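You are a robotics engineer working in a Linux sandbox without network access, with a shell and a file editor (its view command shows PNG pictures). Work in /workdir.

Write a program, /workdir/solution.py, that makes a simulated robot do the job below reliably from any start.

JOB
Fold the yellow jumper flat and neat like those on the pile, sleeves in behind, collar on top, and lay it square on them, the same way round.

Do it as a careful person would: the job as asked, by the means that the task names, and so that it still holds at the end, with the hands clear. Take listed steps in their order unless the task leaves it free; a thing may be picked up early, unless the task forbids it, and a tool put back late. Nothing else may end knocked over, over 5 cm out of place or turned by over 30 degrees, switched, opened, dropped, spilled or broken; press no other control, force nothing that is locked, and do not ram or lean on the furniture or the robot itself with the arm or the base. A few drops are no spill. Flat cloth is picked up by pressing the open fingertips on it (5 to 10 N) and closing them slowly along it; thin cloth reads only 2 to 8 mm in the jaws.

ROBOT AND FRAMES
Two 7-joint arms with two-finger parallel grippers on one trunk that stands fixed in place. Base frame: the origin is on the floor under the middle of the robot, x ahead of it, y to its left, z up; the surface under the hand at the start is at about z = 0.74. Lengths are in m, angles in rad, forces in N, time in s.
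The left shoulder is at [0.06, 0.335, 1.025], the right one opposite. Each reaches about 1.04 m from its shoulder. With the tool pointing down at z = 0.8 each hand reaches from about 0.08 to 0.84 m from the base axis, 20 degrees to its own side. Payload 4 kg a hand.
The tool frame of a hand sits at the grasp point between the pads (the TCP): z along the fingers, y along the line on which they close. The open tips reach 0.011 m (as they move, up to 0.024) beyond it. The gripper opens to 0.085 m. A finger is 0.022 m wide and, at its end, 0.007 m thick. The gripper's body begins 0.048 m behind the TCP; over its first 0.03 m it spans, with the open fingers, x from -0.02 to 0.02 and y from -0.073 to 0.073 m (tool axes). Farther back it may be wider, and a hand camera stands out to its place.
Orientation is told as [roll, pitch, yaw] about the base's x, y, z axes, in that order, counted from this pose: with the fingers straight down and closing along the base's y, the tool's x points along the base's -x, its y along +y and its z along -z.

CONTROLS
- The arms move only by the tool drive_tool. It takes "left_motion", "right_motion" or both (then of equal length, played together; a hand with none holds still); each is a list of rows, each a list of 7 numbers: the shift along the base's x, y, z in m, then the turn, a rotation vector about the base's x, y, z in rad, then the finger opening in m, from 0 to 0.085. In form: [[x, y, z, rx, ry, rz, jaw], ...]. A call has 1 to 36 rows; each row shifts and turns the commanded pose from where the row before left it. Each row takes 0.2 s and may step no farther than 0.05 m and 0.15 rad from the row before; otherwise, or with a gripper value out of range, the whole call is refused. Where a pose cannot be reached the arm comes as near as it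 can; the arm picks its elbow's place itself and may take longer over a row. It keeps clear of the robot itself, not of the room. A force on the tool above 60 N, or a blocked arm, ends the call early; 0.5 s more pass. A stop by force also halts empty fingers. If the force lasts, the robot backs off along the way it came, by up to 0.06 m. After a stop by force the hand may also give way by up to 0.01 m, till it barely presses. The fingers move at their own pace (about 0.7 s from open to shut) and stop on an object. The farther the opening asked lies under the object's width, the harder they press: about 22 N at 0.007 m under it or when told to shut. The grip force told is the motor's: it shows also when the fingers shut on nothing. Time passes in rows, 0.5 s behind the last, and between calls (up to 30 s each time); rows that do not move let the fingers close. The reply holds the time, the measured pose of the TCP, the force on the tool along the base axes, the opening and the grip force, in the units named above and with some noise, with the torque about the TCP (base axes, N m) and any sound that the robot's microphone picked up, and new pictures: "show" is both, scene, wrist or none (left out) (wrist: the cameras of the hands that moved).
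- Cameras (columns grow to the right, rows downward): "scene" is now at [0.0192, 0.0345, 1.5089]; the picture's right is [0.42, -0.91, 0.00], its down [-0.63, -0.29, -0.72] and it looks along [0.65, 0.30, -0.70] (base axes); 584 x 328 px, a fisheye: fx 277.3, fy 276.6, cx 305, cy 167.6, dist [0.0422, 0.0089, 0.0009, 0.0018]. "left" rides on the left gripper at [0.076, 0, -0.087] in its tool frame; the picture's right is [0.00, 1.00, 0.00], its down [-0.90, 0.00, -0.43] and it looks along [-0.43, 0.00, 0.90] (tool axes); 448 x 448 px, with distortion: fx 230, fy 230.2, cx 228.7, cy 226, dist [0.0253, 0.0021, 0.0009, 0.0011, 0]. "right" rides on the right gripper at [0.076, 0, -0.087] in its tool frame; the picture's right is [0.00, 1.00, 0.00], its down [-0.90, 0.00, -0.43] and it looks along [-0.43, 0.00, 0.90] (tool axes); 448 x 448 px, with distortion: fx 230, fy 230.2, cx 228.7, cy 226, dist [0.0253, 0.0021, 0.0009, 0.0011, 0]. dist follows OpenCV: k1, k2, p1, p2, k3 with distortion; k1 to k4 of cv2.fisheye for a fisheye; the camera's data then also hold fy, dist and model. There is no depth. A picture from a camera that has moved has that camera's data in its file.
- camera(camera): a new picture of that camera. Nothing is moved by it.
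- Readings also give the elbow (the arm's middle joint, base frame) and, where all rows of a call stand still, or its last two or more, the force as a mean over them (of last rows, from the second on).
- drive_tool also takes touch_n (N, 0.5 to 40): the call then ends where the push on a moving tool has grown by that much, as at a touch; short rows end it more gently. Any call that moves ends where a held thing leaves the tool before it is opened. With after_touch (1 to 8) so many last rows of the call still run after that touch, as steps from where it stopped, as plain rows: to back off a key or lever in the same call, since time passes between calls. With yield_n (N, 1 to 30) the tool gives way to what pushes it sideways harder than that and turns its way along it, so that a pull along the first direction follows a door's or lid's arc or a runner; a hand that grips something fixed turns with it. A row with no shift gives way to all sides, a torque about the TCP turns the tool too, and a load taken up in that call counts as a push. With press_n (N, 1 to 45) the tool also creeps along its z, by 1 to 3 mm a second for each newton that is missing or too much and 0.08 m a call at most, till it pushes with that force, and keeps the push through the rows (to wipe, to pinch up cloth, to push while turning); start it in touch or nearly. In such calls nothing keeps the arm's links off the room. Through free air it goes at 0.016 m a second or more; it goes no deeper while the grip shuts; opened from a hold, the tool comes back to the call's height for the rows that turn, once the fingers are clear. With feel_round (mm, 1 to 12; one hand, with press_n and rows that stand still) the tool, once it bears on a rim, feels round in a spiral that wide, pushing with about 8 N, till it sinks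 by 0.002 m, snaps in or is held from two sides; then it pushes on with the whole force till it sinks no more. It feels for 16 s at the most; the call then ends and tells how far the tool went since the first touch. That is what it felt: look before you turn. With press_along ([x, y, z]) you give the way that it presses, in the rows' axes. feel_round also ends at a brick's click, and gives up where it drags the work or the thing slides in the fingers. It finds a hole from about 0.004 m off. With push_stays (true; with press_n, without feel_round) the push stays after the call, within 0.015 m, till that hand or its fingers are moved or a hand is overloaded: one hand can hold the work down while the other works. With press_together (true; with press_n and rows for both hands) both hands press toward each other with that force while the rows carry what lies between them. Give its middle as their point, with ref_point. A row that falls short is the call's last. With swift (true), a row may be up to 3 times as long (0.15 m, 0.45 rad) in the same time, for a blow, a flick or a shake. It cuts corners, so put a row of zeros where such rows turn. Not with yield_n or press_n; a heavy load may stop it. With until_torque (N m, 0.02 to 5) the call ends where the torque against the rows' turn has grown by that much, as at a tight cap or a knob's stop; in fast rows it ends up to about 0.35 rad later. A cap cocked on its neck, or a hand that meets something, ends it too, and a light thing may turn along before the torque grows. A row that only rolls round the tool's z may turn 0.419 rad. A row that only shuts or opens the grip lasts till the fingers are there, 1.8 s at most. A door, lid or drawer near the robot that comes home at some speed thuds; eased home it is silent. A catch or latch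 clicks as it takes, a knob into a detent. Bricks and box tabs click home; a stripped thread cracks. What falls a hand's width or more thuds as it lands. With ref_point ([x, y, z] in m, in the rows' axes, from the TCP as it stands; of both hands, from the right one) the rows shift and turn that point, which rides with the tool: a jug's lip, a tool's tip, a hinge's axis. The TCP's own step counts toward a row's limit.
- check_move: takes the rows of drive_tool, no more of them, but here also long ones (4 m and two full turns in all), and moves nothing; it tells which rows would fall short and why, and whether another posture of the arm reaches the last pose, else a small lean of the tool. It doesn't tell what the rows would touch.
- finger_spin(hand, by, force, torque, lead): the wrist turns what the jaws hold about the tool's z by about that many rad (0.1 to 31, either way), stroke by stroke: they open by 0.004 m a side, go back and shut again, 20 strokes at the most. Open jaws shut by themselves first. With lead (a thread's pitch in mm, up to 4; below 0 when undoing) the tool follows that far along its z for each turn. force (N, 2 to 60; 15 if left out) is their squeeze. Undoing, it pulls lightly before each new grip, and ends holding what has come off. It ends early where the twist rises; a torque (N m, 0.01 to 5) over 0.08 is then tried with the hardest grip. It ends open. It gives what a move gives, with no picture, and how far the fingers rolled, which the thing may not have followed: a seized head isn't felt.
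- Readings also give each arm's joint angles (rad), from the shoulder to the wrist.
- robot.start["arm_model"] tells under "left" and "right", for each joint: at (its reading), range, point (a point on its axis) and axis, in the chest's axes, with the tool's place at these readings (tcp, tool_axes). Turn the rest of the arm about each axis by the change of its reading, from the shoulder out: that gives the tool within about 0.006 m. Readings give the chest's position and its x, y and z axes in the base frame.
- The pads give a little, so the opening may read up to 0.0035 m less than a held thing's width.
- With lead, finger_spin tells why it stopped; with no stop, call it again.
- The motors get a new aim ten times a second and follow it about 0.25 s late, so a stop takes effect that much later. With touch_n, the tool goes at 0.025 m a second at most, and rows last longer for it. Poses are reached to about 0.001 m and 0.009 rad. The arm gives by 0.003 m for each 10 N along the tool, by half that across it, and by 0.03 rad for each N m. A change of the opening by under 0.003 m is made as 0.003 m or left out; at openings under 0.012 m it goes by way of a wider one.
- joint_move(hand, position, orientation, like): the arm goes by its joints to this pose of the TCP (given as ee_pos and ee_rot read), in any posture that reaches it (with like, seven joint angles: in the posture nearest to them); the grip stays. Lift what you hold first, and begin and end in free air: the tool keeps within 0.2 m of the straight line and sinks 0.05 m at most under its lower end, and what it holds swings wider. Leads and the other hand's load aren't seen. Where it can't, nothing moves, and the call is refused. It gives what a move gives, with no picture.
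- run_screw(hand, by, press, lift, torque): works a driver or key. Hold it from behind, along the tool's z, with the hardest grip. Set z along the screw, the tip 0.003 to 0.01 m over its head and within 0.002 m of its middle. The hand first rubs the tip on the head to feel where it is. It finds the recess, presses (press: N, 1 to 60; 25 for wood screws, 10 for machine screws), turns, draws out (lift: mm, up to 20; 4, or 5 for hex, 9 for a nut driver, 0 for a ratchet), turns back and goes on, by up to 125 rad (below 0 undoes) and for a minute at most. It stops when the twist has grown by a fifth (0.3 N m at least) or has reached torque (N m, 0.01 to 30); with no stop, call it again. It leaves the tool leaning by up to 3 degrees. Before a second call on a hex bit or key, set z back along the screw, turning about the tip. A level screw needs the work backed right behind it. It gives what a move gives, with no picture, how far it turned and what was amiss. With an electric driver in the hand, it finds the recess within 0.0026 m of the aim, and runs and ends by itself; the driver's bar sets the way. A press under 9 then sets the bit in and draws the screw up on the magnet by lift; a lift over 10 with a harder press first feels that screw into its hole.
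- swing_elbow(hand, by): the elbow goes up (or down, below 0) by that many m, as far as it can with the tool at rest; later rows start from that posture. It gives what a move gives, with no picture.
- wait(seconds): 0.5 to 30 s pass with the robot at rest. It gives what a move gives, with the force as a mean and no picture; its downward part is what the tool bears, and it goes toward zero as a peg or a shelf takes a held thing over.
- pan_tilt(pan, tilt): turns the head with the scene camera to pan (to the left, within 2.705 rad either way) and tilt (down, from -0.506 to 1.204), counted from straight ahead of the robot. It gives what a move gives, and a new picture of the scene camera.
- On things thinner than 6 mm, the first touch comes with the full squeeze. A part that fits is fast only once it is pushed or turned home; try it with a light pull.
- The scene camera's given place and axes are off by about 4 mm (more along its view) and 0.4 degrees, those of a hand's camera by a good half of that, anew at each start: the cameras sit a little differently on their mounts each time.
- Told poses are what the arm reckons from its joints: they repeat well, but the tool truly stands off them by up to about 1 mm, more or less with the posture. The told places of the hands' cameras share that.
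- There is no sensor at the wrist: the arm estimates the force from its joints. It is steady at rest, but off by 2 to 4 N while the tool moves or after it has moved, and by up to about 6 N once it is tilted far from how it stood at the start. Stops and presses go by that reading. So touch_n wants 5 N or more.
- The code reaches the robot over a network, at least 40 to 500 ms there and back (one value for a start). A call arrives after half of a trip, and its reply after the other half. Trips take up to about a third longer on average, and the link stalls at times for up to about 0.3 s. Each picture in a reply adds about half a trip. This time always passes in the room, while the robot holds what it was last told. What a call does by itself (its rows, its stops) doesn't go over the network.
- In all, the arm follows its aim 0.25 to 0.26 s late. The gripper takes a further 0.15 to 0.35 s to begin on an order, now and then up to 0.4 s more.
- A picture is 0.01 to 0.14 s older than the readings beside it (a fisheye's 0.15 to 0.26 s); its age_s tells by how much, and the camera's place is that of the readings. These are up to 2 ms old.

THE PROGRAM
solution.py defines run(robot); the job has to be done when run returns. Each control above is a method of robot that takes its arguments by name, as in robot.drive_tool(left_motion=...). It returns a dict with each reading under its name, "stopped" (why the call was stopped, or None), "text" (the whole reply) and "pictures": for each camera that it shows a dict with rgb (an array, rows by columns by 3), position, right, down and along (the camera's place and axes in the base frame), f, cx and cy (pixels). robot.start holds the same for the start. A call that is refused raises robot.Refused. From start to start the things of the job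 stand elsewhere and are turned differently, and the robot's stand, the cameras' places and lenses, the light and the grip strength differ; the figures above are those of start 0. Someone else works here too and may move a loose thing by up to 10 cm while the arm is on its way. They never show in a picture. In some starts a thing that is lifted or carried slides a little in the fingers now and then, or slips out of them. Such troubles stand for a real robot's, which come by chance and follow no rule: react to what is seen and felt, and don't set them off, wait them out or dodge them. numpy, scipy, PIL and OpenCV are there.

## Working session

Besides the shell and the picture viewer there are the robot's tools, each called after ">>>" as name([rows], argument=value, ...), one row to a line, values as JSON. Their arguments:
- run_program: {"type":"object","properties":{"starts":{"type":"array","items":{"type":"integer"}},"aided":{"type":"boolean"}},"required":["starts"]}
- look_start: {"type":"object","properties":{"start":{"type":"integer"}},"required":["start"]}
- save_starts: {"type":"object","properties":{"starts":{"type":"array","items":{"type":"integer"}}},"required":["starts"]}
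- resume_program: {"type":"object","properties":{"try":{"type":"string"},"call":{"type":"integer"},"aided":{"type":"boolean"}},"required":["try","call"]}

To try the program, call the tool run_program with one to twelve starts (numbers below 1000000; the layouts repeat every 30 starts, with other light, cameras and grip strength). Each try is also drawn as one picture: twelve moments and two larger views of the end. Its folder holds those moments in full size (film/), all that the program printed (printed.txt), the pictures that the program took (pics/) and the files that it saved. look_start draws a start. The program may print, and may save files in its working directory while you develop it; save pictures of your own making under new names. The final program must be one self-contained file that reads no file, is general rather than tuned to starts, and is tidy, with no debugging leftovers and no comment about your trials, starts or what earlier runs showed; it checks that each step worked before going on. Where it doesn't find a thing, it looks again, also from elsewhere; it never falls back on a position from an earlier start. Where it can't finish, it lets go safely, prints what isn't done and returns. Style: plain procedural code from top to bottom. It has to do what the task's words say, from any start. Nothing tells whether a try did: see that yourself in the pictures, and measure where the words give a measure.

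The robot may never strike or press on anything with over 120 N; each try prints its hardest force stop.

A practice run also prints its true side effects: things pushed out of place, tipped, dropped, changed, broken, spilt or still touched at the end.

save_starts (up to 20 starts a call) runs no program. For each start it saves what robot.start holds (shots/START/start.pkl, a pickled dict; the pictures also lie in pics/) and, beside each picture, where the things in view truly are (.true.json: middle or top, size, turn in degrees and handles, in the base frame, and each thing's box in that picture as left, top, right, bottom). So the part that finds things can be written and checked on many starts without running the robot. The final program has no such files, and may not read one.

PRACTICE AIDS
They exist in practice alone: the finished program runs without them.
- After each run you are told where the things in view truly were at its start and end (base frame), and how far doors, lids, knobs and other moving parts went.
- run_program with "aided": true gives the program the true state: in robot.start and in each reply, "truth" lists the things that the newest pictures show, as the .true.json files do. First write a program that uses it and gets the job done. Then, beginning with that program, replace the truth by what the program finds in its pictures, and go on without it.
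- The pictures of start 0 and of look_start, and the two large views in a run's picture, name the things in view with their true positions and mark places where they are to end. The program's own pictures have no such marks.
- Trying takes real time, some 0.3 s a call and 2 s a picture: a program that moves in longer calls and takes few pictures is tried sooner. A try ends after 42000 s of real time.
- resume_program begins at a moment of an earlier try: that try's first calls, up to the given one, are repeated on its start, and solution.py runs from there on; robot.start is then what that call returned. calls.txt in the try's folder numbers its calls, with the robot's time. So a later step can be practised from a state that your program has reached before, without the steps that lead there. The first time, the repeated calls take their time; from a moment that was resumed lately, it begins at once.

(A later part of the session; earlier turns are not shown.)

```bash
cd /workdir; cat dev/src/0_dev.py dev/src/1_base.py
```

```text
import time, json, sys, traceback  #DEV
np.set_printoptions(precision=3, suppress=True)  #DEV
DEV = SimpleNamespace(t0=time.time(), n=0, V={})  #DEV
def log(*a): print(*[round(x, 4) if isinstance(x, float) else x for x in a], file=open('log.txt', 'a'))  #DEV
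def caller(): return next((f.name for f in traceback.extract_stack()[::-1] if f.name not in ('caller', 'move', 'note', 'keep', 'carry', 'rise', 'scene_picture', 'picture_from_above', 'snap') and f.name[0] != '<'), '')  #DEV
def keep(p, label):  #DEV
    DEV.n += 1; name = '%03d_%s_%s' % (DEV.n, caller(), label); log('  pic', name)  #DEV
    cv2.imwrite(name + '.png', np.ascontiguousarray(p['rgb'][..., ::-1]))  #DEV
    json.dump({k: (v.tolist() if hasattr(v, 'tolist') else v) for k, v in p.items() if k != 'rgb'}, open(name + '.json', 'w'))  #DEV
def note(r, hands):  #DEV
    log('%s t=%.1f real=%.0f %s' % (caller(), r['time_s'], time.time() - DEV.t0, r['stopped'] or ''), *['| %s %s err %.3f F%s gap %.1f/%.0f j%s' % (h[0], np.array(r[h + '_ee_pos']), np.linalg.norm(job.position[h] - r[h + '_ee_pos']), np.round(r[h + '_force']).astype(int).tolist(), 1000 * r[h + '_finger_gap'], r[h + '_finger_force'], np.round(r[h + '_joint angles'], 1).tolist()) for h in hands], *[l for l in r['text'].split('\n') if 'short' in l or 'sound' in l or 'thud' in l])  #DEV
    for c, p in r.get('pictures', {}).items(): keep(p, c)  #DEV
def draw(cloth):  #DEV
    np.savez_compressed('%03d_cloth' % DEV.n, mask=cloth.mask, chart=cloth.chart.astype(np.int8), white=cloth.white)  #DEV
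def snap(label): keep(job.robot.camera(camera='scene')['pictures']['scene'], label)  #DEV
KEYS = {0: [0.471, 0.564, 1.059, 0.376, 0.011, 1.033], 1: [0.455, 0.431, 1.038, 0.536, -0.087, 1.004], 2: [0.435, 0.15, 1.065, 0.486, -0.242, 1.011], 3: [0.437, 0.568, 1.078, 0.376, 0.017, 1.027], 4: [0.484, 0.398, 1.098, 0.376, -0.004, 1.043], 5: [0.488, 0.395, 1.058, 0.375, -0.034, 1.051], 6: [0.44, 0.133, 1.051, 0.419, -0.189, 1.104], 7: [0.424, 0.178, 1.102, 0.491, -0.233, 0.998], 8: [0.414, 0.493, 1.106, 0.373, 0.048, 1.037], 9: [0.43, 0.461, 1.099, 0.371, 0.058, 1.001], 10: [0.49, 0.314, 1.082, 0.441, -0.128, 1.055], 11: [0.336, 0.497, 1.041, 0.376, 0.024, 1.016], 12: [0.511, 0.184, 1.034, 0.477, -0.261, 1.024], 13: [0.398, 0.598, 1.081, 0.375, 0.03, 1.085], 14: [0.472, 0.405, 1.075, 0.374, -0.046, 1.059], 15: [0.471, 0.587, 1.023, 0.376, 0.021, 1.032], 16: [0.496, 0.221, 1.029, 0.466, -0.28, 1.051], 17: [0.519, 0.159, 1.029, 0.454, -0.298, 1.088], 18: [0.435, 0.148, 1.088, 0.505, -0.2, 1.055], 19: [0.512, 0.181, 1.029, 0.496, -0.222, 1.001], 20: [0.478, 0.51, 1.083, 0.372, 0.06, 1.004], 21: [0.497, 0.219, 1.025, 0.496, -0.222, 1.028], 22: [0.502, 0.207, 0.996, 0.484, -0.248, 1.003], 23: [0.527, 0.49, 1.044, 0.376, -0.025, 1.04], 24: [0.431, 0.159, 1.098, 0.491, -0.234, 1.009], 25: [0.54, 0.062, 1.078, 0.428, -0.336, 1.077], 26: [0.482, 0.513, 1.0, 0.37, 0.065, 1.021], 27: [0.367, 0.52, 1.069, 0.375, 0.029, 1.044], 28: [0.515, 0.173, 1.024, 0.439, -0.139, 1.076], 29: [0.387, 0.577, 1.044, 0.377, 0.013, 1.039]}  #DEV
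def variant(robot):  #DEV
    p = np.r_[robot.start["left_ee_pos"], robot.start["right_ee_pos"]]; k = min(KEYS, key=lambda k: np.linalg.norm(p - KEYS[k]))  #DEV
    return dict(VARIANTS.get(k, {}), layout=k)  #DEV
"""Fold the yellow jumper and lay it square on the pile.

The jumper is hung from its cuffs, laid down doubled and opened out face down.
Then its sleeves and sides are folded onto its back, its top half is folded
over, and the packet is carried to the pile.  Every step is checked in a picture.

A frame is a pair (origin, axis) in the table's plane; in it, v runs along the
axis and u to the left of it.  Lengths are in m, angles in rad.
"""
from types import SimpleNamespace

import cv2
import numpy as np
from scipy import ndimage, optimize
from scipy.spatial.transform import Rotation

# The robot
HANDS = ("left", "right")
OTHER = {"left": "right", "right": "left"}
SIGN = {"left": 1, "right": -1}
SHOULDER = {"left": np.array([0.06, 0.335, 1.025]), "right": np.array([0.06, -0.335, 1.025])}
UPPER_ARM, FOREARM, HAND_LENGTH = 0.42, 0.314, 0.3095
CAMERA_MOUNT = np.array([0.076, 0.0, -0.087])
WIDE_OPEN = 0.085
UPRIGHT = np.zeros(2)
PRESS, GIVE = 8.0, 0.00045  # the push for a pinch, and how far the hand gives for each newton
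TABLE = 0.7405
TRAVEL = TABLE + 0.14

# The jumper when it lies flat, with v from the collar to the hem
LENGTH, HEM_HALF, CHEST_HALF = 0.365, 0.125, 0.145
SHOULDER_POINT, ARMHOLE, CUFF = (0.128, 0.04), (0.134, 0.1), (0.315, 0.28)
# A folded jumper: half its side, and how far its band lies from its middle
FOLDED_HALF, BAND_OFFSET = 0.085, 0.015
PILE_TOP = TABLE + 0.051

# Maps of the table, seen from above
CELL = 0.002
CORNER = np.array([0.1, -0.9])
GRID = CORNER + CELL * np.moveaxis(np.mgrid[:525, :1050], 0, -1)
CLOTH, UNSEEN, BARE = 1, 0, -1

job = SimpleNamespace()


class Setback(Exception):
    """A step did not come out as it should."""


# ---------------------------------------------------------------- geometry

def unit(vector):
    return np.asarray(vector, float) / (np.linalg.norm(vector) + 1e-12)


def toward(angle):
    return np.array([np.cos(angle), np.sin(angle)])


def heading(vector):
    return np.arctan2(vector[1], vector[0])


def left_of(vector):
    return np.array([-vector[1], vector[0]])


def wrap(angle):
    return (angle + np.pi) % (2 * np.pi) - np.pi


def at(point, z):
    return np.array([point[0], point[1], z])


def spot(frame, u, v):
    """The point or points of the table at (u, v) in a frame."""
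    origin, axis = frame
    return origin + np.multiply.outer(u, left_of(axis)) + np.multiply.outer(v, axis)


def local(frame, points):
    """The coordinates (u, v) of points in a frame."""
    origin, axis = frame
    return (points - origin) @ left_of(axis), (points - origin) @ axis


def lookup(chart, points, order=0):
    cells = np.moveaxis((points - CORNER) / CELL, -1, 0)
    return ndimage.map_coordinates(chart, cells, order=order, mode="nearest")


def morph(mask, operation, radius):
    size = 2 * int(round(radius / CELL)) + 1
    disc = cv2.getStructuringElement(cv2.MORPH_ELLIPSE, (size, size))
    return cv2.morphologyEx(mask.astype(np.uint8), operation, disc) > 0


def patches(mask, least_area):
    """The connected parts of a mask, the largest first."""
    labels, _ = ndimage.label(mask)
    areas = np.bincount(labels.ravel())[1:] * CELL ** 2
    return [labels == i + 1 for i in np.argsort(-areas) if areas[i] >= least_area]


# ---------------------------------------------------------------- moving the arms

def azimuth(hand, point):
    return heading(point[:2] - SHOULDER[hand][:2])


def distance(hand, points):
    return np.linalg.norm(points[..., :2] - SHOULDER[hand][:2], axis=-1)


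def tool_turn(yaw, tilt=UPRIGHT):
    """The tool with its camera toward yaw, and its fingers tipped by a level vector of some rad."""
    return Rotation.from_rotvec([tilt[1], -tilt[0], 0.0]) * Rotation.from_euler("z", np.pi + yaw)


def shortfall(hand, position, tilt):
    """Zero where the arm, elbow up, reaches the pose; else by how much it misses."""
    lean = np.linalg.norm(tilt, axis=-1, keepdims=True)
    fingers = np.concatenate([np.sinc(lean / np.pi) * tilt, -np.cos(lean)], -1)
    wrist = position - HAND_LENGTH * fingers - SHOULDER[hand]
    span = np.linalg.norm(wrist, axis=-1)
    bend = np.arccos(np.clip((span ** 2 + FOREARM ** 2 - UPPER_ARM ** 2) / (2 * span * FOREARM), -1, 1))
    rise, swing = np.arcsin(wrist[..., 2] / span) - bend, np.arctan2(wrist[..., 1], wrist[..., 0])
    forearm = np.stack([np.cos(rise) * np.cos(swing), np.cos(rise) * np.sin(swing), np.sin(rise)], -1)
    pitch = np.arccos(np.clip((forearm * fingers).sum(-1), -1, 1))
    return np.maximum(span - 0.715, 0) + np.maximum(0.28 - span, 0) + 0.1 * np.maximum(pitch - 1.8, 0)


def attitude(hand, position, yaw, tilt=UPRIGHT):
    """The tool turn that reaches a position with a tilt as near as may be to the one wanted."""
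    change = np.moveaxis(np.mgrid[-60:61, -60:61], 0, -1).reshape(-1, 2) * 0.03
    tilts = tilt + change
    cost = 200 * shortfall(hand, position, tilts) + np.linalg.norm(change, axis=1)
    cost[np.linalg.norm(tilts, axis=1) > (1.05 if position[2] < TRAVEL else 1.7)] = np.inf
    return tool_turn(yaw, tilts[np.argmin(cost)])


def level_attitude(hand, position, yaw, tilt=UPRIGHT):
    """The same, for a pinch: to reach, the tool only tips about its closing line, and the yaw gives way."""
    leans, swings = np.mgrid[-35:36, -30:31].reshape(2, -1) * 0.03
    ahead, along = toward(yaw + swings).T, left_of(toward(yaw + swings)).T
    tilts = leans[:, None] * ahead + (tilt @ left_of(toward(yaw))) * along
    best = np.argmin(200 * shortfall(hand, position, tilts) + abs(leans - tilt @ toward(yaw)) + 1.5 * abs(swings))
    return tool_turn(yaw + swings[best], tilts[best])


def yaw_of(turn):
    """Where the hand's camera would point if the tool were set upright."""
    x, y, z, w = turn.as_quat()
    return wrap(2 * np.arctan2(z, w) - np.pi)


def tilt_of(turn):
    fingers = turn.apply([0, 0, -1])
    return unit(fingers[:2]) * np.arctan2(np.linalg.norm(fingers[:2]), -fingers[2])


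def clearance(poses):
    """The least distance between the middle lines of the two arms, each with a position and a turn."""
    lines = []
    for hand in HANDS:
        position, turn = poses[hand][:2]
        wrist = position + turn.apply([0, 0, HAND_LENGTH])
        span, way = np.linalg.norm(wrist - SHOULDER[hand]), unit(wrist - SHOULDER[hand])
        along = (span ** 2 + UPPER_ARM ** 2 - FOREARM ** 2) / (2 * span)
        elbow = SHOULDER[hand] + along * way + np.sqrt(max(UPPER_ARM ** 2 - along ** 2, 0)) * unit([0, 0, 1] - way[2] * way)
        lines.append(np.linspace([position, wrist, elbow], [wrist, elbow, SHOULDER[hand]], 12).reshape(-1, 3))
    return np.linalg.norm(lines[0][:, None] - lines[1], axis=-1).min()


def nearest_yaw(yaw, wanted):
    """Of the two yaws that close the fingers along one line, the one nearer to wanted."""
    return wanted + wrap(2 * (yaw - wanted)) / 2


def finger_reach(opening):
    """How far the fingertips reach beyond the TCP."""
    return np.interp(opening, [0, 0.03, 0.045, 0.06, WIDE_OPEN], [0.0242, 0.0238, 0.022, 0.019, 0.011])


def finger_drop(turn, opening):
    """How far the lowest corner of the fingertips lies under the TCP."""
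    return abs(turn.as_matrix()[2]) @ [0.011, opening / 2 + 0.007, finger_reach(opening)]


def take_readings(reply, hands=HANDS):
    """Keep a reply, and go on from the measured pose of the given hands."""
    job.reply = reply
    for hand in hands:
        job.position[hand] = np.array(reply[hand + "_ee_pos"])
        job.turn[hand] = Rotation.from_euler("xyz", reply[hand + "_ee_rot"])


def move(ways, step=0.048, **options):
    """Drive hands together through waypoints (position, turn, opening); None keeps a value."""
    rows = {hand: [] for hand in ways}
    for points in zip(*ways.values()):
        legs, count = {}, 1
        for hand, (position, turn, opening) in zip(ways, points):
            position = job.position[hand] if position is None else position
            turn = job.turn[hand] if turn is None else turn
            opening = job.opening[hand] if opening is None else opening
            legs[hand] = np.r_[position - job.position[hand], (turn * job.turn[hand].inv()).as_rotvec()]
            job.position[hand], job.turn[hand], job.opening[hand] = position, turn, opening
            needed = max(np.linalg.norm(legs[hand][:3]) / step, np.linalg.norm(legs[hand][3:]) / 0.145)
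            count = max(count, int(np.ceil(needed)))
        for hand in ways:
            rows[hand] += [(legs[hand] / count).round(7).tolist() + [float(job.opening[hand])]] * count
    show = options.pop("show", "none")
    total = len(rows[hand])
    for first in range(0, total, 36):
        motions = {hand + "_motion": rows[hand][first:first + 36] for hand in ways}
        reply = job.robot.drive_tool(show=show if first + 36 >= total else "none", **motions, **options)
        note(reply, ways)  #DEV
        if reply["stopped"]:
            take_readings(reply, ways)
            job.opening.update({hand: rows[hand][first][-1] for hand in ways})
            raise Setback("a move was stopped: %s" % reply["stopped"])
    miss = {hand: np.linalg.norm(job.position[hand] - reply[hand + "_ee_pos"]) for hand in ways}
    # Near the table the arm gives under the push, so there the commanded pose is kept.
    take_readings(reply, [hand for hand in ways if job.position[hand][2] > TRAVEL - 0.01 or miss[hand] > 0.015])
    if max(miss.values()) > 0.04:
        raise Setback("a hand did not get where it was sent")
    return reply


def pose(hand, point, height, yaw, tilt=UPRIGHT, opening=None):
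    """A waypoint at a height over a point of the table."""
    position = at(point, TABLE + height)
    return position, attitude(hand, position, yaw, tilt), opening


def rise(hands):
    """Take low hands straight up to where they can travel."""
    low = [hand for hand in hands if job.position[hand][2] < TRAVEL - 0.01]
    if low:
        move({hand: [(at(job.position[hand], TRAVEL), None, None)] for hand in low})


def parking(hand):
    """The waypoint at which a hand waits beside the work, out of the cameras' way."""
    point = np.array([0.33, SIGN[hand] * np.clip(SIGN[hand] * job.middle[1] + 0.55, 0.5, 0.95)])
    return pose(hand, point, 0.32, azimuth(hand, point), opening=WIDE_OPEN)


def park():
    """Let both hands wait beside the work, in their plain posture."""
    rise(HANDS)
    ways = {hand: [parking(hand)] for hand in HANDS}

    def away(hand):
        return np.linalg.norm(job.position[hand] - ways[hand][0][0]) > 0.03

    try:
        if any(map(away, HANDS)):
            move(ways)
    except Setback as setback:
        print(setback)
    for hand in HANDS:
        joints = job.reply[hand + "_joint angles"]
        if away(hand) or max(abs(joints[2]), abs(joints[4]), abs(joints[6])) > 1.2 or joints[5] < 0:
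            set_posture(hand, *ways[hand][0][:2])


def set_posture(hand, position, turn):
    plain = [-SIGN[hand] * azimuth(hand, position), 0.5, 0.0, 1.3, 0.0, 1.3, 0.0]
    try:
        take_readings(job.robot.joint_move(hand=hand, position=position.tolist(), like=plain,
                                           orientation=turn.as_euler("xyz").tolist()), [hand])
        note(job.reply, [hand])  #DEV
    except job.robot.Refused as refusal:
        print("the %s arm keeps its posture: %s" % (hand, refusal))
```

```bash
cd /workdir; cat dev/src/2_vision.py
```

```text
# ---------------------------------------------------------------- seeing

def project(picture, points):
    """The pixels at which points of the base frame appear."""
    points = points - picture["position"]
    x, y, z = (points @ np.asarray(picture[axis]) for axis in ("right", "down", "along"))
    k = picture["dist"]
    if picture["model"] == "fisheye":
        radius = np.hypot(x, y) + 1e-12
        angle = np.arctan2(radius, z)
        scale = angle * np.polyval([k[3], k[2], k[1], k[0], 1], angle ** 2) / radius
        a, b, outside = x * scale, y * scale, angle > 1.3
    else:
        x, y = x / np.maximum(z, 1e-3), y / np.maximum(z, 1e-3)
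        square = x * x + y * y
        scale = np.polyval([k[4], k[1], k[0], 1], square)
        a = x * scale + 2 * k[2] * x * y + k[3] * (square + 2 * x * x)
        b = y * scale + k[2] * (square + 2 * y * y) + 2 * k[3] * x * y
        outside = (square > 4) | (z < 1e-3)
    pixels = np.stack([a * picture["f"] + picture["cx"], b * picture["fy"] + picture["cy"]], -1)
    return np.where(outside[..., None], -1e4, pixels).astype(np.float32)


def colours(picture, points, z, without_pile=False):
    """The colours seen at a grid of points at height z; black where the picture shows none."""
    rgb = cv2.GaussianBlur(np.ascontiguousarray(picture["rgb"]), (3, 3), 0.7)
    if without_pile:
        corners = spot(job.pile, np.array([1, 1, -1, -1]) * 0.115, np.array([1, -1, -1, 1]) * 0.115)
        box = [at(corner, level) for corner in corners for level in (TABLE, PILE_TOP)]
        edges = np.linspace(box, np.roll(box, 2, 0), 8).reshape(-1, 3)
        pixels = project(picture, edges)
        pixels = pixels[pixels[:, 0] > -1e3].astype(np.int32)
        if len(pixels) > 2:
            cv2.fillConvexPoly(rgb, cv2.convexHull(pixels), (0, 0, 0))
    pixels = project(picture, np.concatenate([points, np.broadcast_to(z, points.shape[:-1])[..., None]], -1))
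    return cv2.remap(rgb, pixels, None, cv2.INTER_LINEAR).astype(np.float32) + 3


def sort_colours(rgb):
    """CLOTH for yellow, BARE for the table's green, UNSEEN for all else."""
    red, green, blue = np.moveaxis(rgb, -1, 0)
    yellow = (red > 1.06 * green) & (red < 1.9 * green) & (green > 1.45 * blue) & (red > 35)
    table = (green > 1.09 * red) & (green > 0.97 * blue) & (green > 35)
    return yellow.astype(np.int8) - table


def knitwear(rgb):
    """Masks of all yellow knitwear in a view from above, and of the white pattern in it."""
    labels = sort_colours(rgb)
    yellow = morph(labels == CLOTH, cv2.MORPH_OPEN, CELL) & job.table
    knit = morph(yellow, cv2.MORPH_CLOSE, 0.02) & (labels != BARE)
    if not yellow.any():
        return knit, knit
    red, _, blue = np.median(rgb[yellow], 0)
    return knit, knit & (rgb[..., 2] > blue + 0.22 * red) & (rgb[..., 0] > 0.9 * red)


def find_table(pictures):
    """Map the table's top, and the part of it on which nothing but knitwear lies."""
    top, yellow = np.zeros((2,) + GRID.shape[:2], bool)
    for picture in pictures:
        rgb = colours(picture, GRID, TABLE)
        labels, green = sort_colours(rgb), rgb[..., 1]
        bright = (labels == BARE) & (green > 0.55 * np.percentile(green[labels == BARE], 80))
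        for patch in patches(morph(bright, cv2.MORPH_OPEN, 0.02), 0.15)[:1]:
            top |= patch
        yellow |= labels == CLOTH
    if not top.any():
        return False
    hull = np.zeros(top.shape, np.uint8)
    cv2.fillConvexPoly(hull, cv2.convexHull(cv2.findNonZero(top.astype(np.uint8))), 1)
    job.table = hull > 0
    job.free = morph(top | yellow & job.table, cv2.MORPH_CLOSE, 0.03) & job.table
    return True


def find_piles(picture):
    """The middles of the patches of knitwear that could be the pile, the likeliest first."""
    knit, white = knitwear(colours(picture, GRID, PILE_TOP))
    found = []
    for patch in patches(morph(knit, cv2.MORPH_OPEN, 0.03), 0.015):
        found.append(((white & patch).sum() / patch.sum(), GRID[patch].mean(0)))
    return [middle for share, middle in sorted(found, key=lambda item: -item[0])]


def find_cloth(pictures, z=TABLE + 0.004):
    """Map the loose jumper from pictures, the most exact one first."""
    rgb = colours(pictures[0], GRID, z, True)
    knit, white = knitwear(rgb)
    labels = np.where(knit, CLOTH, np.minimum(sort_colours(rgb), UNSEEN))
    for picture in pictures[1:]:
        unseen = morph(labels == UNSEEN, cv2.MORPH_OPEN, 0.008)
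        labels = np.where(unseen, sort_colours(colours(picture, GRID, z, True)), labels)
    near = patches(morph((labels == CLOTH) & job.table, cv2.MORPH_DILATE, 0.01), 0.012)
    if not near:
        return None
    mask = morph(near[0] & (labels == CLOTH), cv2.MORPH_CLOSE, 0.003)
    chart = np.where(mask, CLOTH, np.where(job.table & (labels == UNSEEN), UNSEEN, BARE))
    return SimpleNamespace(mask=mask, points=GRID[mask], white=white & mask, chart=chart, z=z,
                           soft=cv2.GaussianBlur(chart.astype(np.float32), (0, 0), 0.004 / CELL))


def picture_from_above(point, height):
    """Look down on a point with the camera of the nearer hand."""
    hand = min(HANDS, key=lambda h: distance(h, point))
    yaw = azimuth(hand, point)
    for lean in np.arange(0.2, 1.2, 0.05):
        turn = tool_turn(yaw, lean * toward(yaw))
        sight = toward(yaw) * np.tan(lean - 0.2) * height
        position = at(point - sight, TABLE + height) - turn.apply(CAMERA_MOUNT * [-1, 1, -1])
        if shortfall(hand, position, lean * toward(yaw)) == 0:
            break
    return move({hand: [(position, turn, WIDE_OPEN), (None, None, None)]}, show="wrist")["pictures"][hand]


def scene_picture(point=None):
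    """A picture from the head, which is first turned to a point if one is given."""
    if point is not None:
        tilt = np.clip(np.arctan2(0.77, np.linalg.norm(point)), 0.6, 1.1)
        job.robot.pan_tilt(pan=float(heading(point)), tilt=float(tilt))
    picture = job.robot.camera(camera="scene")["pictures"]["scene"]
    keep(picture, "scene")  #DEV
    return picture


def find_band(picture, z, point):
    """The frame of the straight white band near a point (its axis runs across it), and the knitwear."""
    knit, white = knitwear(colours(picture, GRID, z))
    white &= np.linalg.norm(GRID - point, axis=-1) < 0.17
    for patch in patches(morph(white, cv2.MORPH_CLOSE, 0.012), 0.003):
        middle, sides, angle = cv2.minAreaRect(GRID[patch].astype(np.float32))
        if 0.14 < max(sides) < 0.215 and 0.03 < min(sides) < 0.08:
            return (np.array(middle), toward(np.radians(angle) + (sides[0] > sides[1]) * np.pi / 2)), knit
    return None, knit


def measure_pile(point):
    """Measure the pile's place and direction from above.  Returns whether it showed."""
    picture = picture_from_above(point, 0.38)
    park()
    band, knit = find_band(picture, PILE_TOP, point)
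    if band is None:
        return False
    u, v = local(band, GRID[knit])
    # More of the pile lies on the collar's side of the band.
    axis = band[1] * np.sign(v[(abs(u) < 0.1) & (abs(v) < 0.125)].mean())
    job.pile = (band[0] + BAND_OFFSET * axis, axis)
    u, v = local(job.pile, GRID)
    free = job.free & (np.maximum(abs(u), abs(v)) > FOLDED_HALF + 0.018)
    job.room = CELL * (ndimage.distance_transform_edt(free) - ndimage.distance_transform_edt(~free))
    log("pile", job.pile)  #DEV
    return True


def follow_pile(scene):
    """Measure the pile again if a scene picture shows that it has been moved."""
    band, _ = find_band(scene, PILE_TOP, job.pile[0])
    top = spot(job.pile, *np.mgrid[-0.08:0.08:20j, -0.08:0.08:20j])
    shifted = band is not None and np.linalg.norm(band[0] - spot(job.pile, 0, -BAND_OFFSET)) > 0.025
    if shifted or (sort_colours(colours(scene, top, PILE_TOP)) == BARE).mean() > 0.15:
        any(measure_pile(point) for point in find_piles(scene) if np.linalg.norm(point - job.pile[0]) < 0.16)


def survey():
    """Find the table and the pile, looking about until both show."""
    for hand in HANDS:
        set_posture(hand, np.array([0.42, 0.5 * SIGN[hand], 1.08]), tool_turn(0.0))
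    park()
    pictures = [job.robot.start["pictures"]["scene"]]
    for pan in (0.0, 0.6, -0.6):
        pictures.append(scene_picture(0.55 * toward(heading(job.middle) + pan)))
        if find_table(pictures) and any(measure_pile(point) for point in find_piles(pictures[-1])):
            return
    raise Setback("the table or the pile was not found")


def look(height=0.5, z=TABLE + 0.004):
    """Map the jumper as it lies, and follow the pile if that has been moved."""
    for pan in (0.0, 0.6, -0.6):
        park()
        scene = scene_picture(np.linalg.norm(job.middle) * toward(heading(job.middle) + pan))
        follow_pile(scene)
        cloth = find_cloth([scene], z)
        if cloth is None:
            continue
        job.middle = (cloth.points.min(0) + cloth.points.max(0)) / 2
        cloth = find_cloth([picture_from_above(job.middle, height), scene], z)
        park()
        if cloth is not None:
            draw(cloth)  #DEV
            return cloth
    raise Setback("the jumper was not found")


def edge_along(cloth, start, direction, most=0.4):
    """How far the cloth goes from a point inside it."""
    steps = np.arange(0, most, 0.001)
    outside = lookup(cloth.soft, start + np.outer(steps, direction), 1) < 0.01
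    return steps[np.argmax(outside)] if outside.any() else most


def end_of(cloth, tip):
    """The frame of a narrow end of cloth near a point: the middle of its edge, and the way out."""
    for _ in range(2):
        gap = np.linalg.norm(cloth.points - tip, axis=1)
        front, back = cloth.points[gap < 0.04], cloth.points[(gap > 0.04) & (gap < 0.075)]
        axis = unit(front.mean(0) - back.mean(0))
        u, v = local((tip, axis), front)
        tip = spot((tip, axis), u[v > v.max() - 0.025].mean(), np.percentile(v, 96))
    return tip, axis


def find_tip(cloth):
    """The end of cloth that sticks out farthest from the bulk."""
    bulk = morph(morph(cloth.mask, cv2.MORPH_CLOSE, 0.012), cv2.MORPH_OPEN, 0.045)
    if bulk.any():
        gap = ndimage.distance_transform_edt(~bulk)[cloth.mask]
    else:
        gap = np.linalg.norm(cloth.points - cloth.points.mean(0), axis=1)
    return end_of(cloth, cloth.points[np.argmax(gap)])


def find_hem(cloth):
    """The frame of the hem (its middle, and the way out of the jumper), if it lies open."""
    across, down = np.linspace(-0.11, 0.11, 16), np.linspace(-0.055, -0.012, 8)
    inner = [(u, -0.009) for u in across] + [(s * (HEM_HALF - 0.011), v) for s in (1, -1) for v in down]
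    outer = [(u, 0.009) for u in across] + [(s * (HEM_HALF + 0.011), v) for s in (1, -1) for v in down]
    u, v = np.array(inner + outer).T
    weights = np.repeat([CLOTH, BARE], len(inner)) / len(u)

    def fit(origins, angle):
        points = origins[:, None] + spot((np.zeros(2), toward(angle)), u, v)
        return lookup(cloth.soft, points, 1) @ weights

    rim = GRID[rim_of(cloth)][::3]
    angles = np.arange(0, 2 * np.pi, 0.09)
    scores = np.array([fit(rim, angle) for angle in angles])
    i, j = np.unravel_index(np.argmax(scores), scores.shape)
    guess = np.r_[rim[j], angles[i]]
    best = optimize.minimize(lambda p: -fit(p[None, :2], p[2])[0], guess, method="Nelder-Mead",
                             options={"initial_simplex": np.vstack([guess, guess + np.diag([0.005, 0.005, 0.04])])})
    log("hem", best.x, "score", -best.fun)  #DEV
    return (best.x[:2], toward(best.x[2])) if -best.fun > 0.62 else None


def find_body(cloth, hem):
    """The frame of the body (the collar's top, and the way to the hem) and its length."""
    levels = np.linspace(-0.16, -0.05, 12)
    sides = np.array([[edge_along(cloth, spot(hem, 0, v), s * left_of(hem[1])) for s in (1, -1)] for v in levels])
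    plain = abs(sides.sum(1) - 2 * HEM_HALF - 0.01) < 0.025
    axis, middle = hem[1], spot(hem, 0, -0.1)
    if plain.sum() >= 6:
        slope, offset = np.polyfit(levels[plain] + 0.1, (sides[plain, 0] - sides[plain, 1]) / 2, 1)
        axis, middle = toward(heading(axis) + slope / 2), spot(hem, offset, -0.1)
    ends = [[edge_along(cloth, spot((middle, axis), u, 0), s * axis) for u in np.linspace(-0.045, 0.045, 7)]
            for s in (-1, 1)]
    above, below = np.median(ends, 1)
    return (middle - above * axis, axis), above + below


def find_cuff(cloth, body, side):
    """The frame of the cuff on one side of the body, if its sleeve lies out."""
    u, v = local(body, cloth.points)
    beside = side * u > CHEST_HALF + 0.012
    gap = np.hypot(side * u - ARMHOLE[0], v - ARMHOLE[1]) * beside
    return end_of(cloth, cloth.points[np.argmax(gap)]) if gap.max() > 0.15 else None


def rim_of(cloth):
    return cloth.mask & ~morph(cloth.mask, cv2.MORPH_ERODE, CELL)


def follow_body(body, before, after):
    """The body's frame in a new map, from the parts of its outline that have kept their shape."""
    u, v = local(body, GRID[rim_of(before)])
    near = abs(u) < CHEST_HALF + 0.01
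    u, v = u[near], v[near] - LENGTH / 2
    weights = np.where((abs(u) < 0.06) & (v < -0.15), 4.0, 1.0)  # the collar counts most
    closeness = np.exp(-(CELL * ndimage.distance_transform_edt(~rim_of(after)) / 0.005) ** 2)

    def frame_of(change):
        return spot(body, change[0], LENGTH / 2 + change[1]), toward(heading(body[1]) + change[2] / 0.15)

    def misfit(change):
        return 4 * np.linalg.norm(change) - np.average(lookup(closeness, spot(frame_of(change), u, v), 1), weights=weights)

    change = optimize.brute(misfit, [(-0.016, 0.016)] * 3, Ns=9, finish=None)
    change = optimize.fmin(misfit, change, initial_simplex=change + np.eye(4, 3) * 0.002, disp=False)
    log("body", spot(frame_of(change), 0, -LENGTH / 2), frame_of(change)[1], "moved", change, -misfit(change))  #DEV
    return spot(frame_of(change), 0, -LENGTH / 2), frame_of(change)[1]


def shift_seen(picture, cloth, point):
    """How far the cloth around a point lies from where it was mapped."""
    window = point + CELL * np.moveaxis(np.mgrid[-25:26, -25:26], 0, -1)
    labels = sort_colours(colours(picture, window, cloth.z, True)).astype(np.float32)
    mapped = lookup(cloth.soft, point + CELL * np.moveaxis(np.mgrid[-37:38, -37:38], 0, -1), 1)
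    shifts = -CELL * np.moveaxis(np.mgrid[-12:13, -12:13], 0, -1)
    agreement = cv2.matchTemplate(mapped, labels, cv2.TM_CCORR) / max(abs(labels).sum(), 1)
    best = np.unravel_index(np.argmax(agreement - 2 * np.linalg.norm(shifts, axis=-1)), agreement.shape)
    log("shift", shifts[best], "agreement", agreement[best])  #DEV
    if agreement[best] < 0.5 or (labels == CLOTH).sum() < 30:
        raise Setback("the jumper is not where it was seen")
    return shifts[best]


# ---------------------------------------------------------------- choosing places

def arm_gap(left, right):
    """How far each hand keeps from the other arm, seen from above; zero if the arms cross."""
    gaps = []
    for hand, own, other in (("left", left, right), ("right", right, left)):
        arm = (own - SHOULDER[hand][:2]) / distance(hand, own)[..., None]
        offset = other - own
        beyond = (arm * offset).sum(-1)
        beside = SIGN[hand] * (arm[..., 1] * offset[..., 0] - arm[..., 0] * offset[..., 1])
        gaps.append(np.hypot(np.maximum(beyond, 0), np.maximum(beside, 0)))
    return np.minimum(*gaps)


def strain(hand, points):
    """Grows steeply as points near the end of the arm's reach or the robot's trunk."""
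    reach = distance(hand, points)
    return (np.maximum(reach - 0.6, 0) / 0.3) ** 3 + (np.maximum(reach - 0.93, 0) / 0.02) ** 2 \
        + (np.maximum(0.3 - reach, 0) / 0.05) ** 2


def choose_place(outline, holds, sides, wanted_axis):
    """The frame in which a piece of work lies on free table and is easiest to reach.

    outline gives the half width u that the cloth covers at several v.  holds lists the
    pairs of points that the left and the right hand go to (None for a hand that stays
    away); sides says whether their u may count as given (1) or mirrored (-1).
    """
    halves, levels = np.array(outline).T
    footprint = [(share * np.interp(v, levels, halves), v)
                 for v in np.r_[levels, np.linspace(levels[0], levels[-1], 9)[1:-1]] for share in (-1, -0.5, 0, 0.5, 1)]
    origins = GRID[::8, ::8][job.table[::8, ::8]]
    best = (np.inf,)
    for angle in np.arange(0, 2 * np.pi, np.pi / 24):
        frames = (origins, toward(angle))
        room = np.min([lookup(job.room, spot(frames, u, v)) for u, v in footprint], 0)
        for side in sides:
            cost = (np.maximum(0.045 - room, 0) / 0.025) ** 2 + 0.6 * (1 - frames[1] @ wanted_axis)
            cost += 0.3 * np.linalg.norm(origins - job.middle, axis=1)
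            for pair in holds:
                points = {hand: spot(frames, side * uv[0], uv[1]) for hand, uv in zip(HANDS, pair) if uv}
                cost = cost + sum(strain(hand, point) for hand, point in points.items())
                if len(points) == 2:
                    cost = cost + (np.maximum(0.13 - arm_gap(*points.values()), 0) / 0.03) ** 2
            if cost.min() < best[0]:
                best = (cost.min(), (origins[np.argmin(cost)], frames[1]), side)
    log("place", best)  #DEV
    return best[1:]


def pairs(*points):
    return [((u, v), (-u, v)) for u, v in points]


def place_for_trail(taker):
    """From the spot where the lowest end comes down, toward the hand that holds the jumper."""
    holds = [((0, 0.0), None), (None, (0, 0.02)), ((0, 0.02), (0, 0.34))]
    return choose_place([(0.05, -0.03), (0.07, 0.1), (0.1, 0.33)], [pair[::SIGN[taker]] for pair in holds],
                        [1], np.array([0, -SIGN[taker]]))[0]


def place_for_folding(side):
    """From the collar to the hem, for the jumper as it lies flat with its sleeves out."""
    outline = [(0.125, -0.06), (0.135, 0.04), (0.32, 0.25), (0.31, 0.29), (0.125, 0.3), (0.125, LENGTH)]
    return choose_place(outline, pairs((0.32, -0.08), CUFF, (0.1, -0.03), (0.1, 0.35), (0.066, 0.04), (0.07, 0.28)),
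                        [side], job.pile[1])[0]
```

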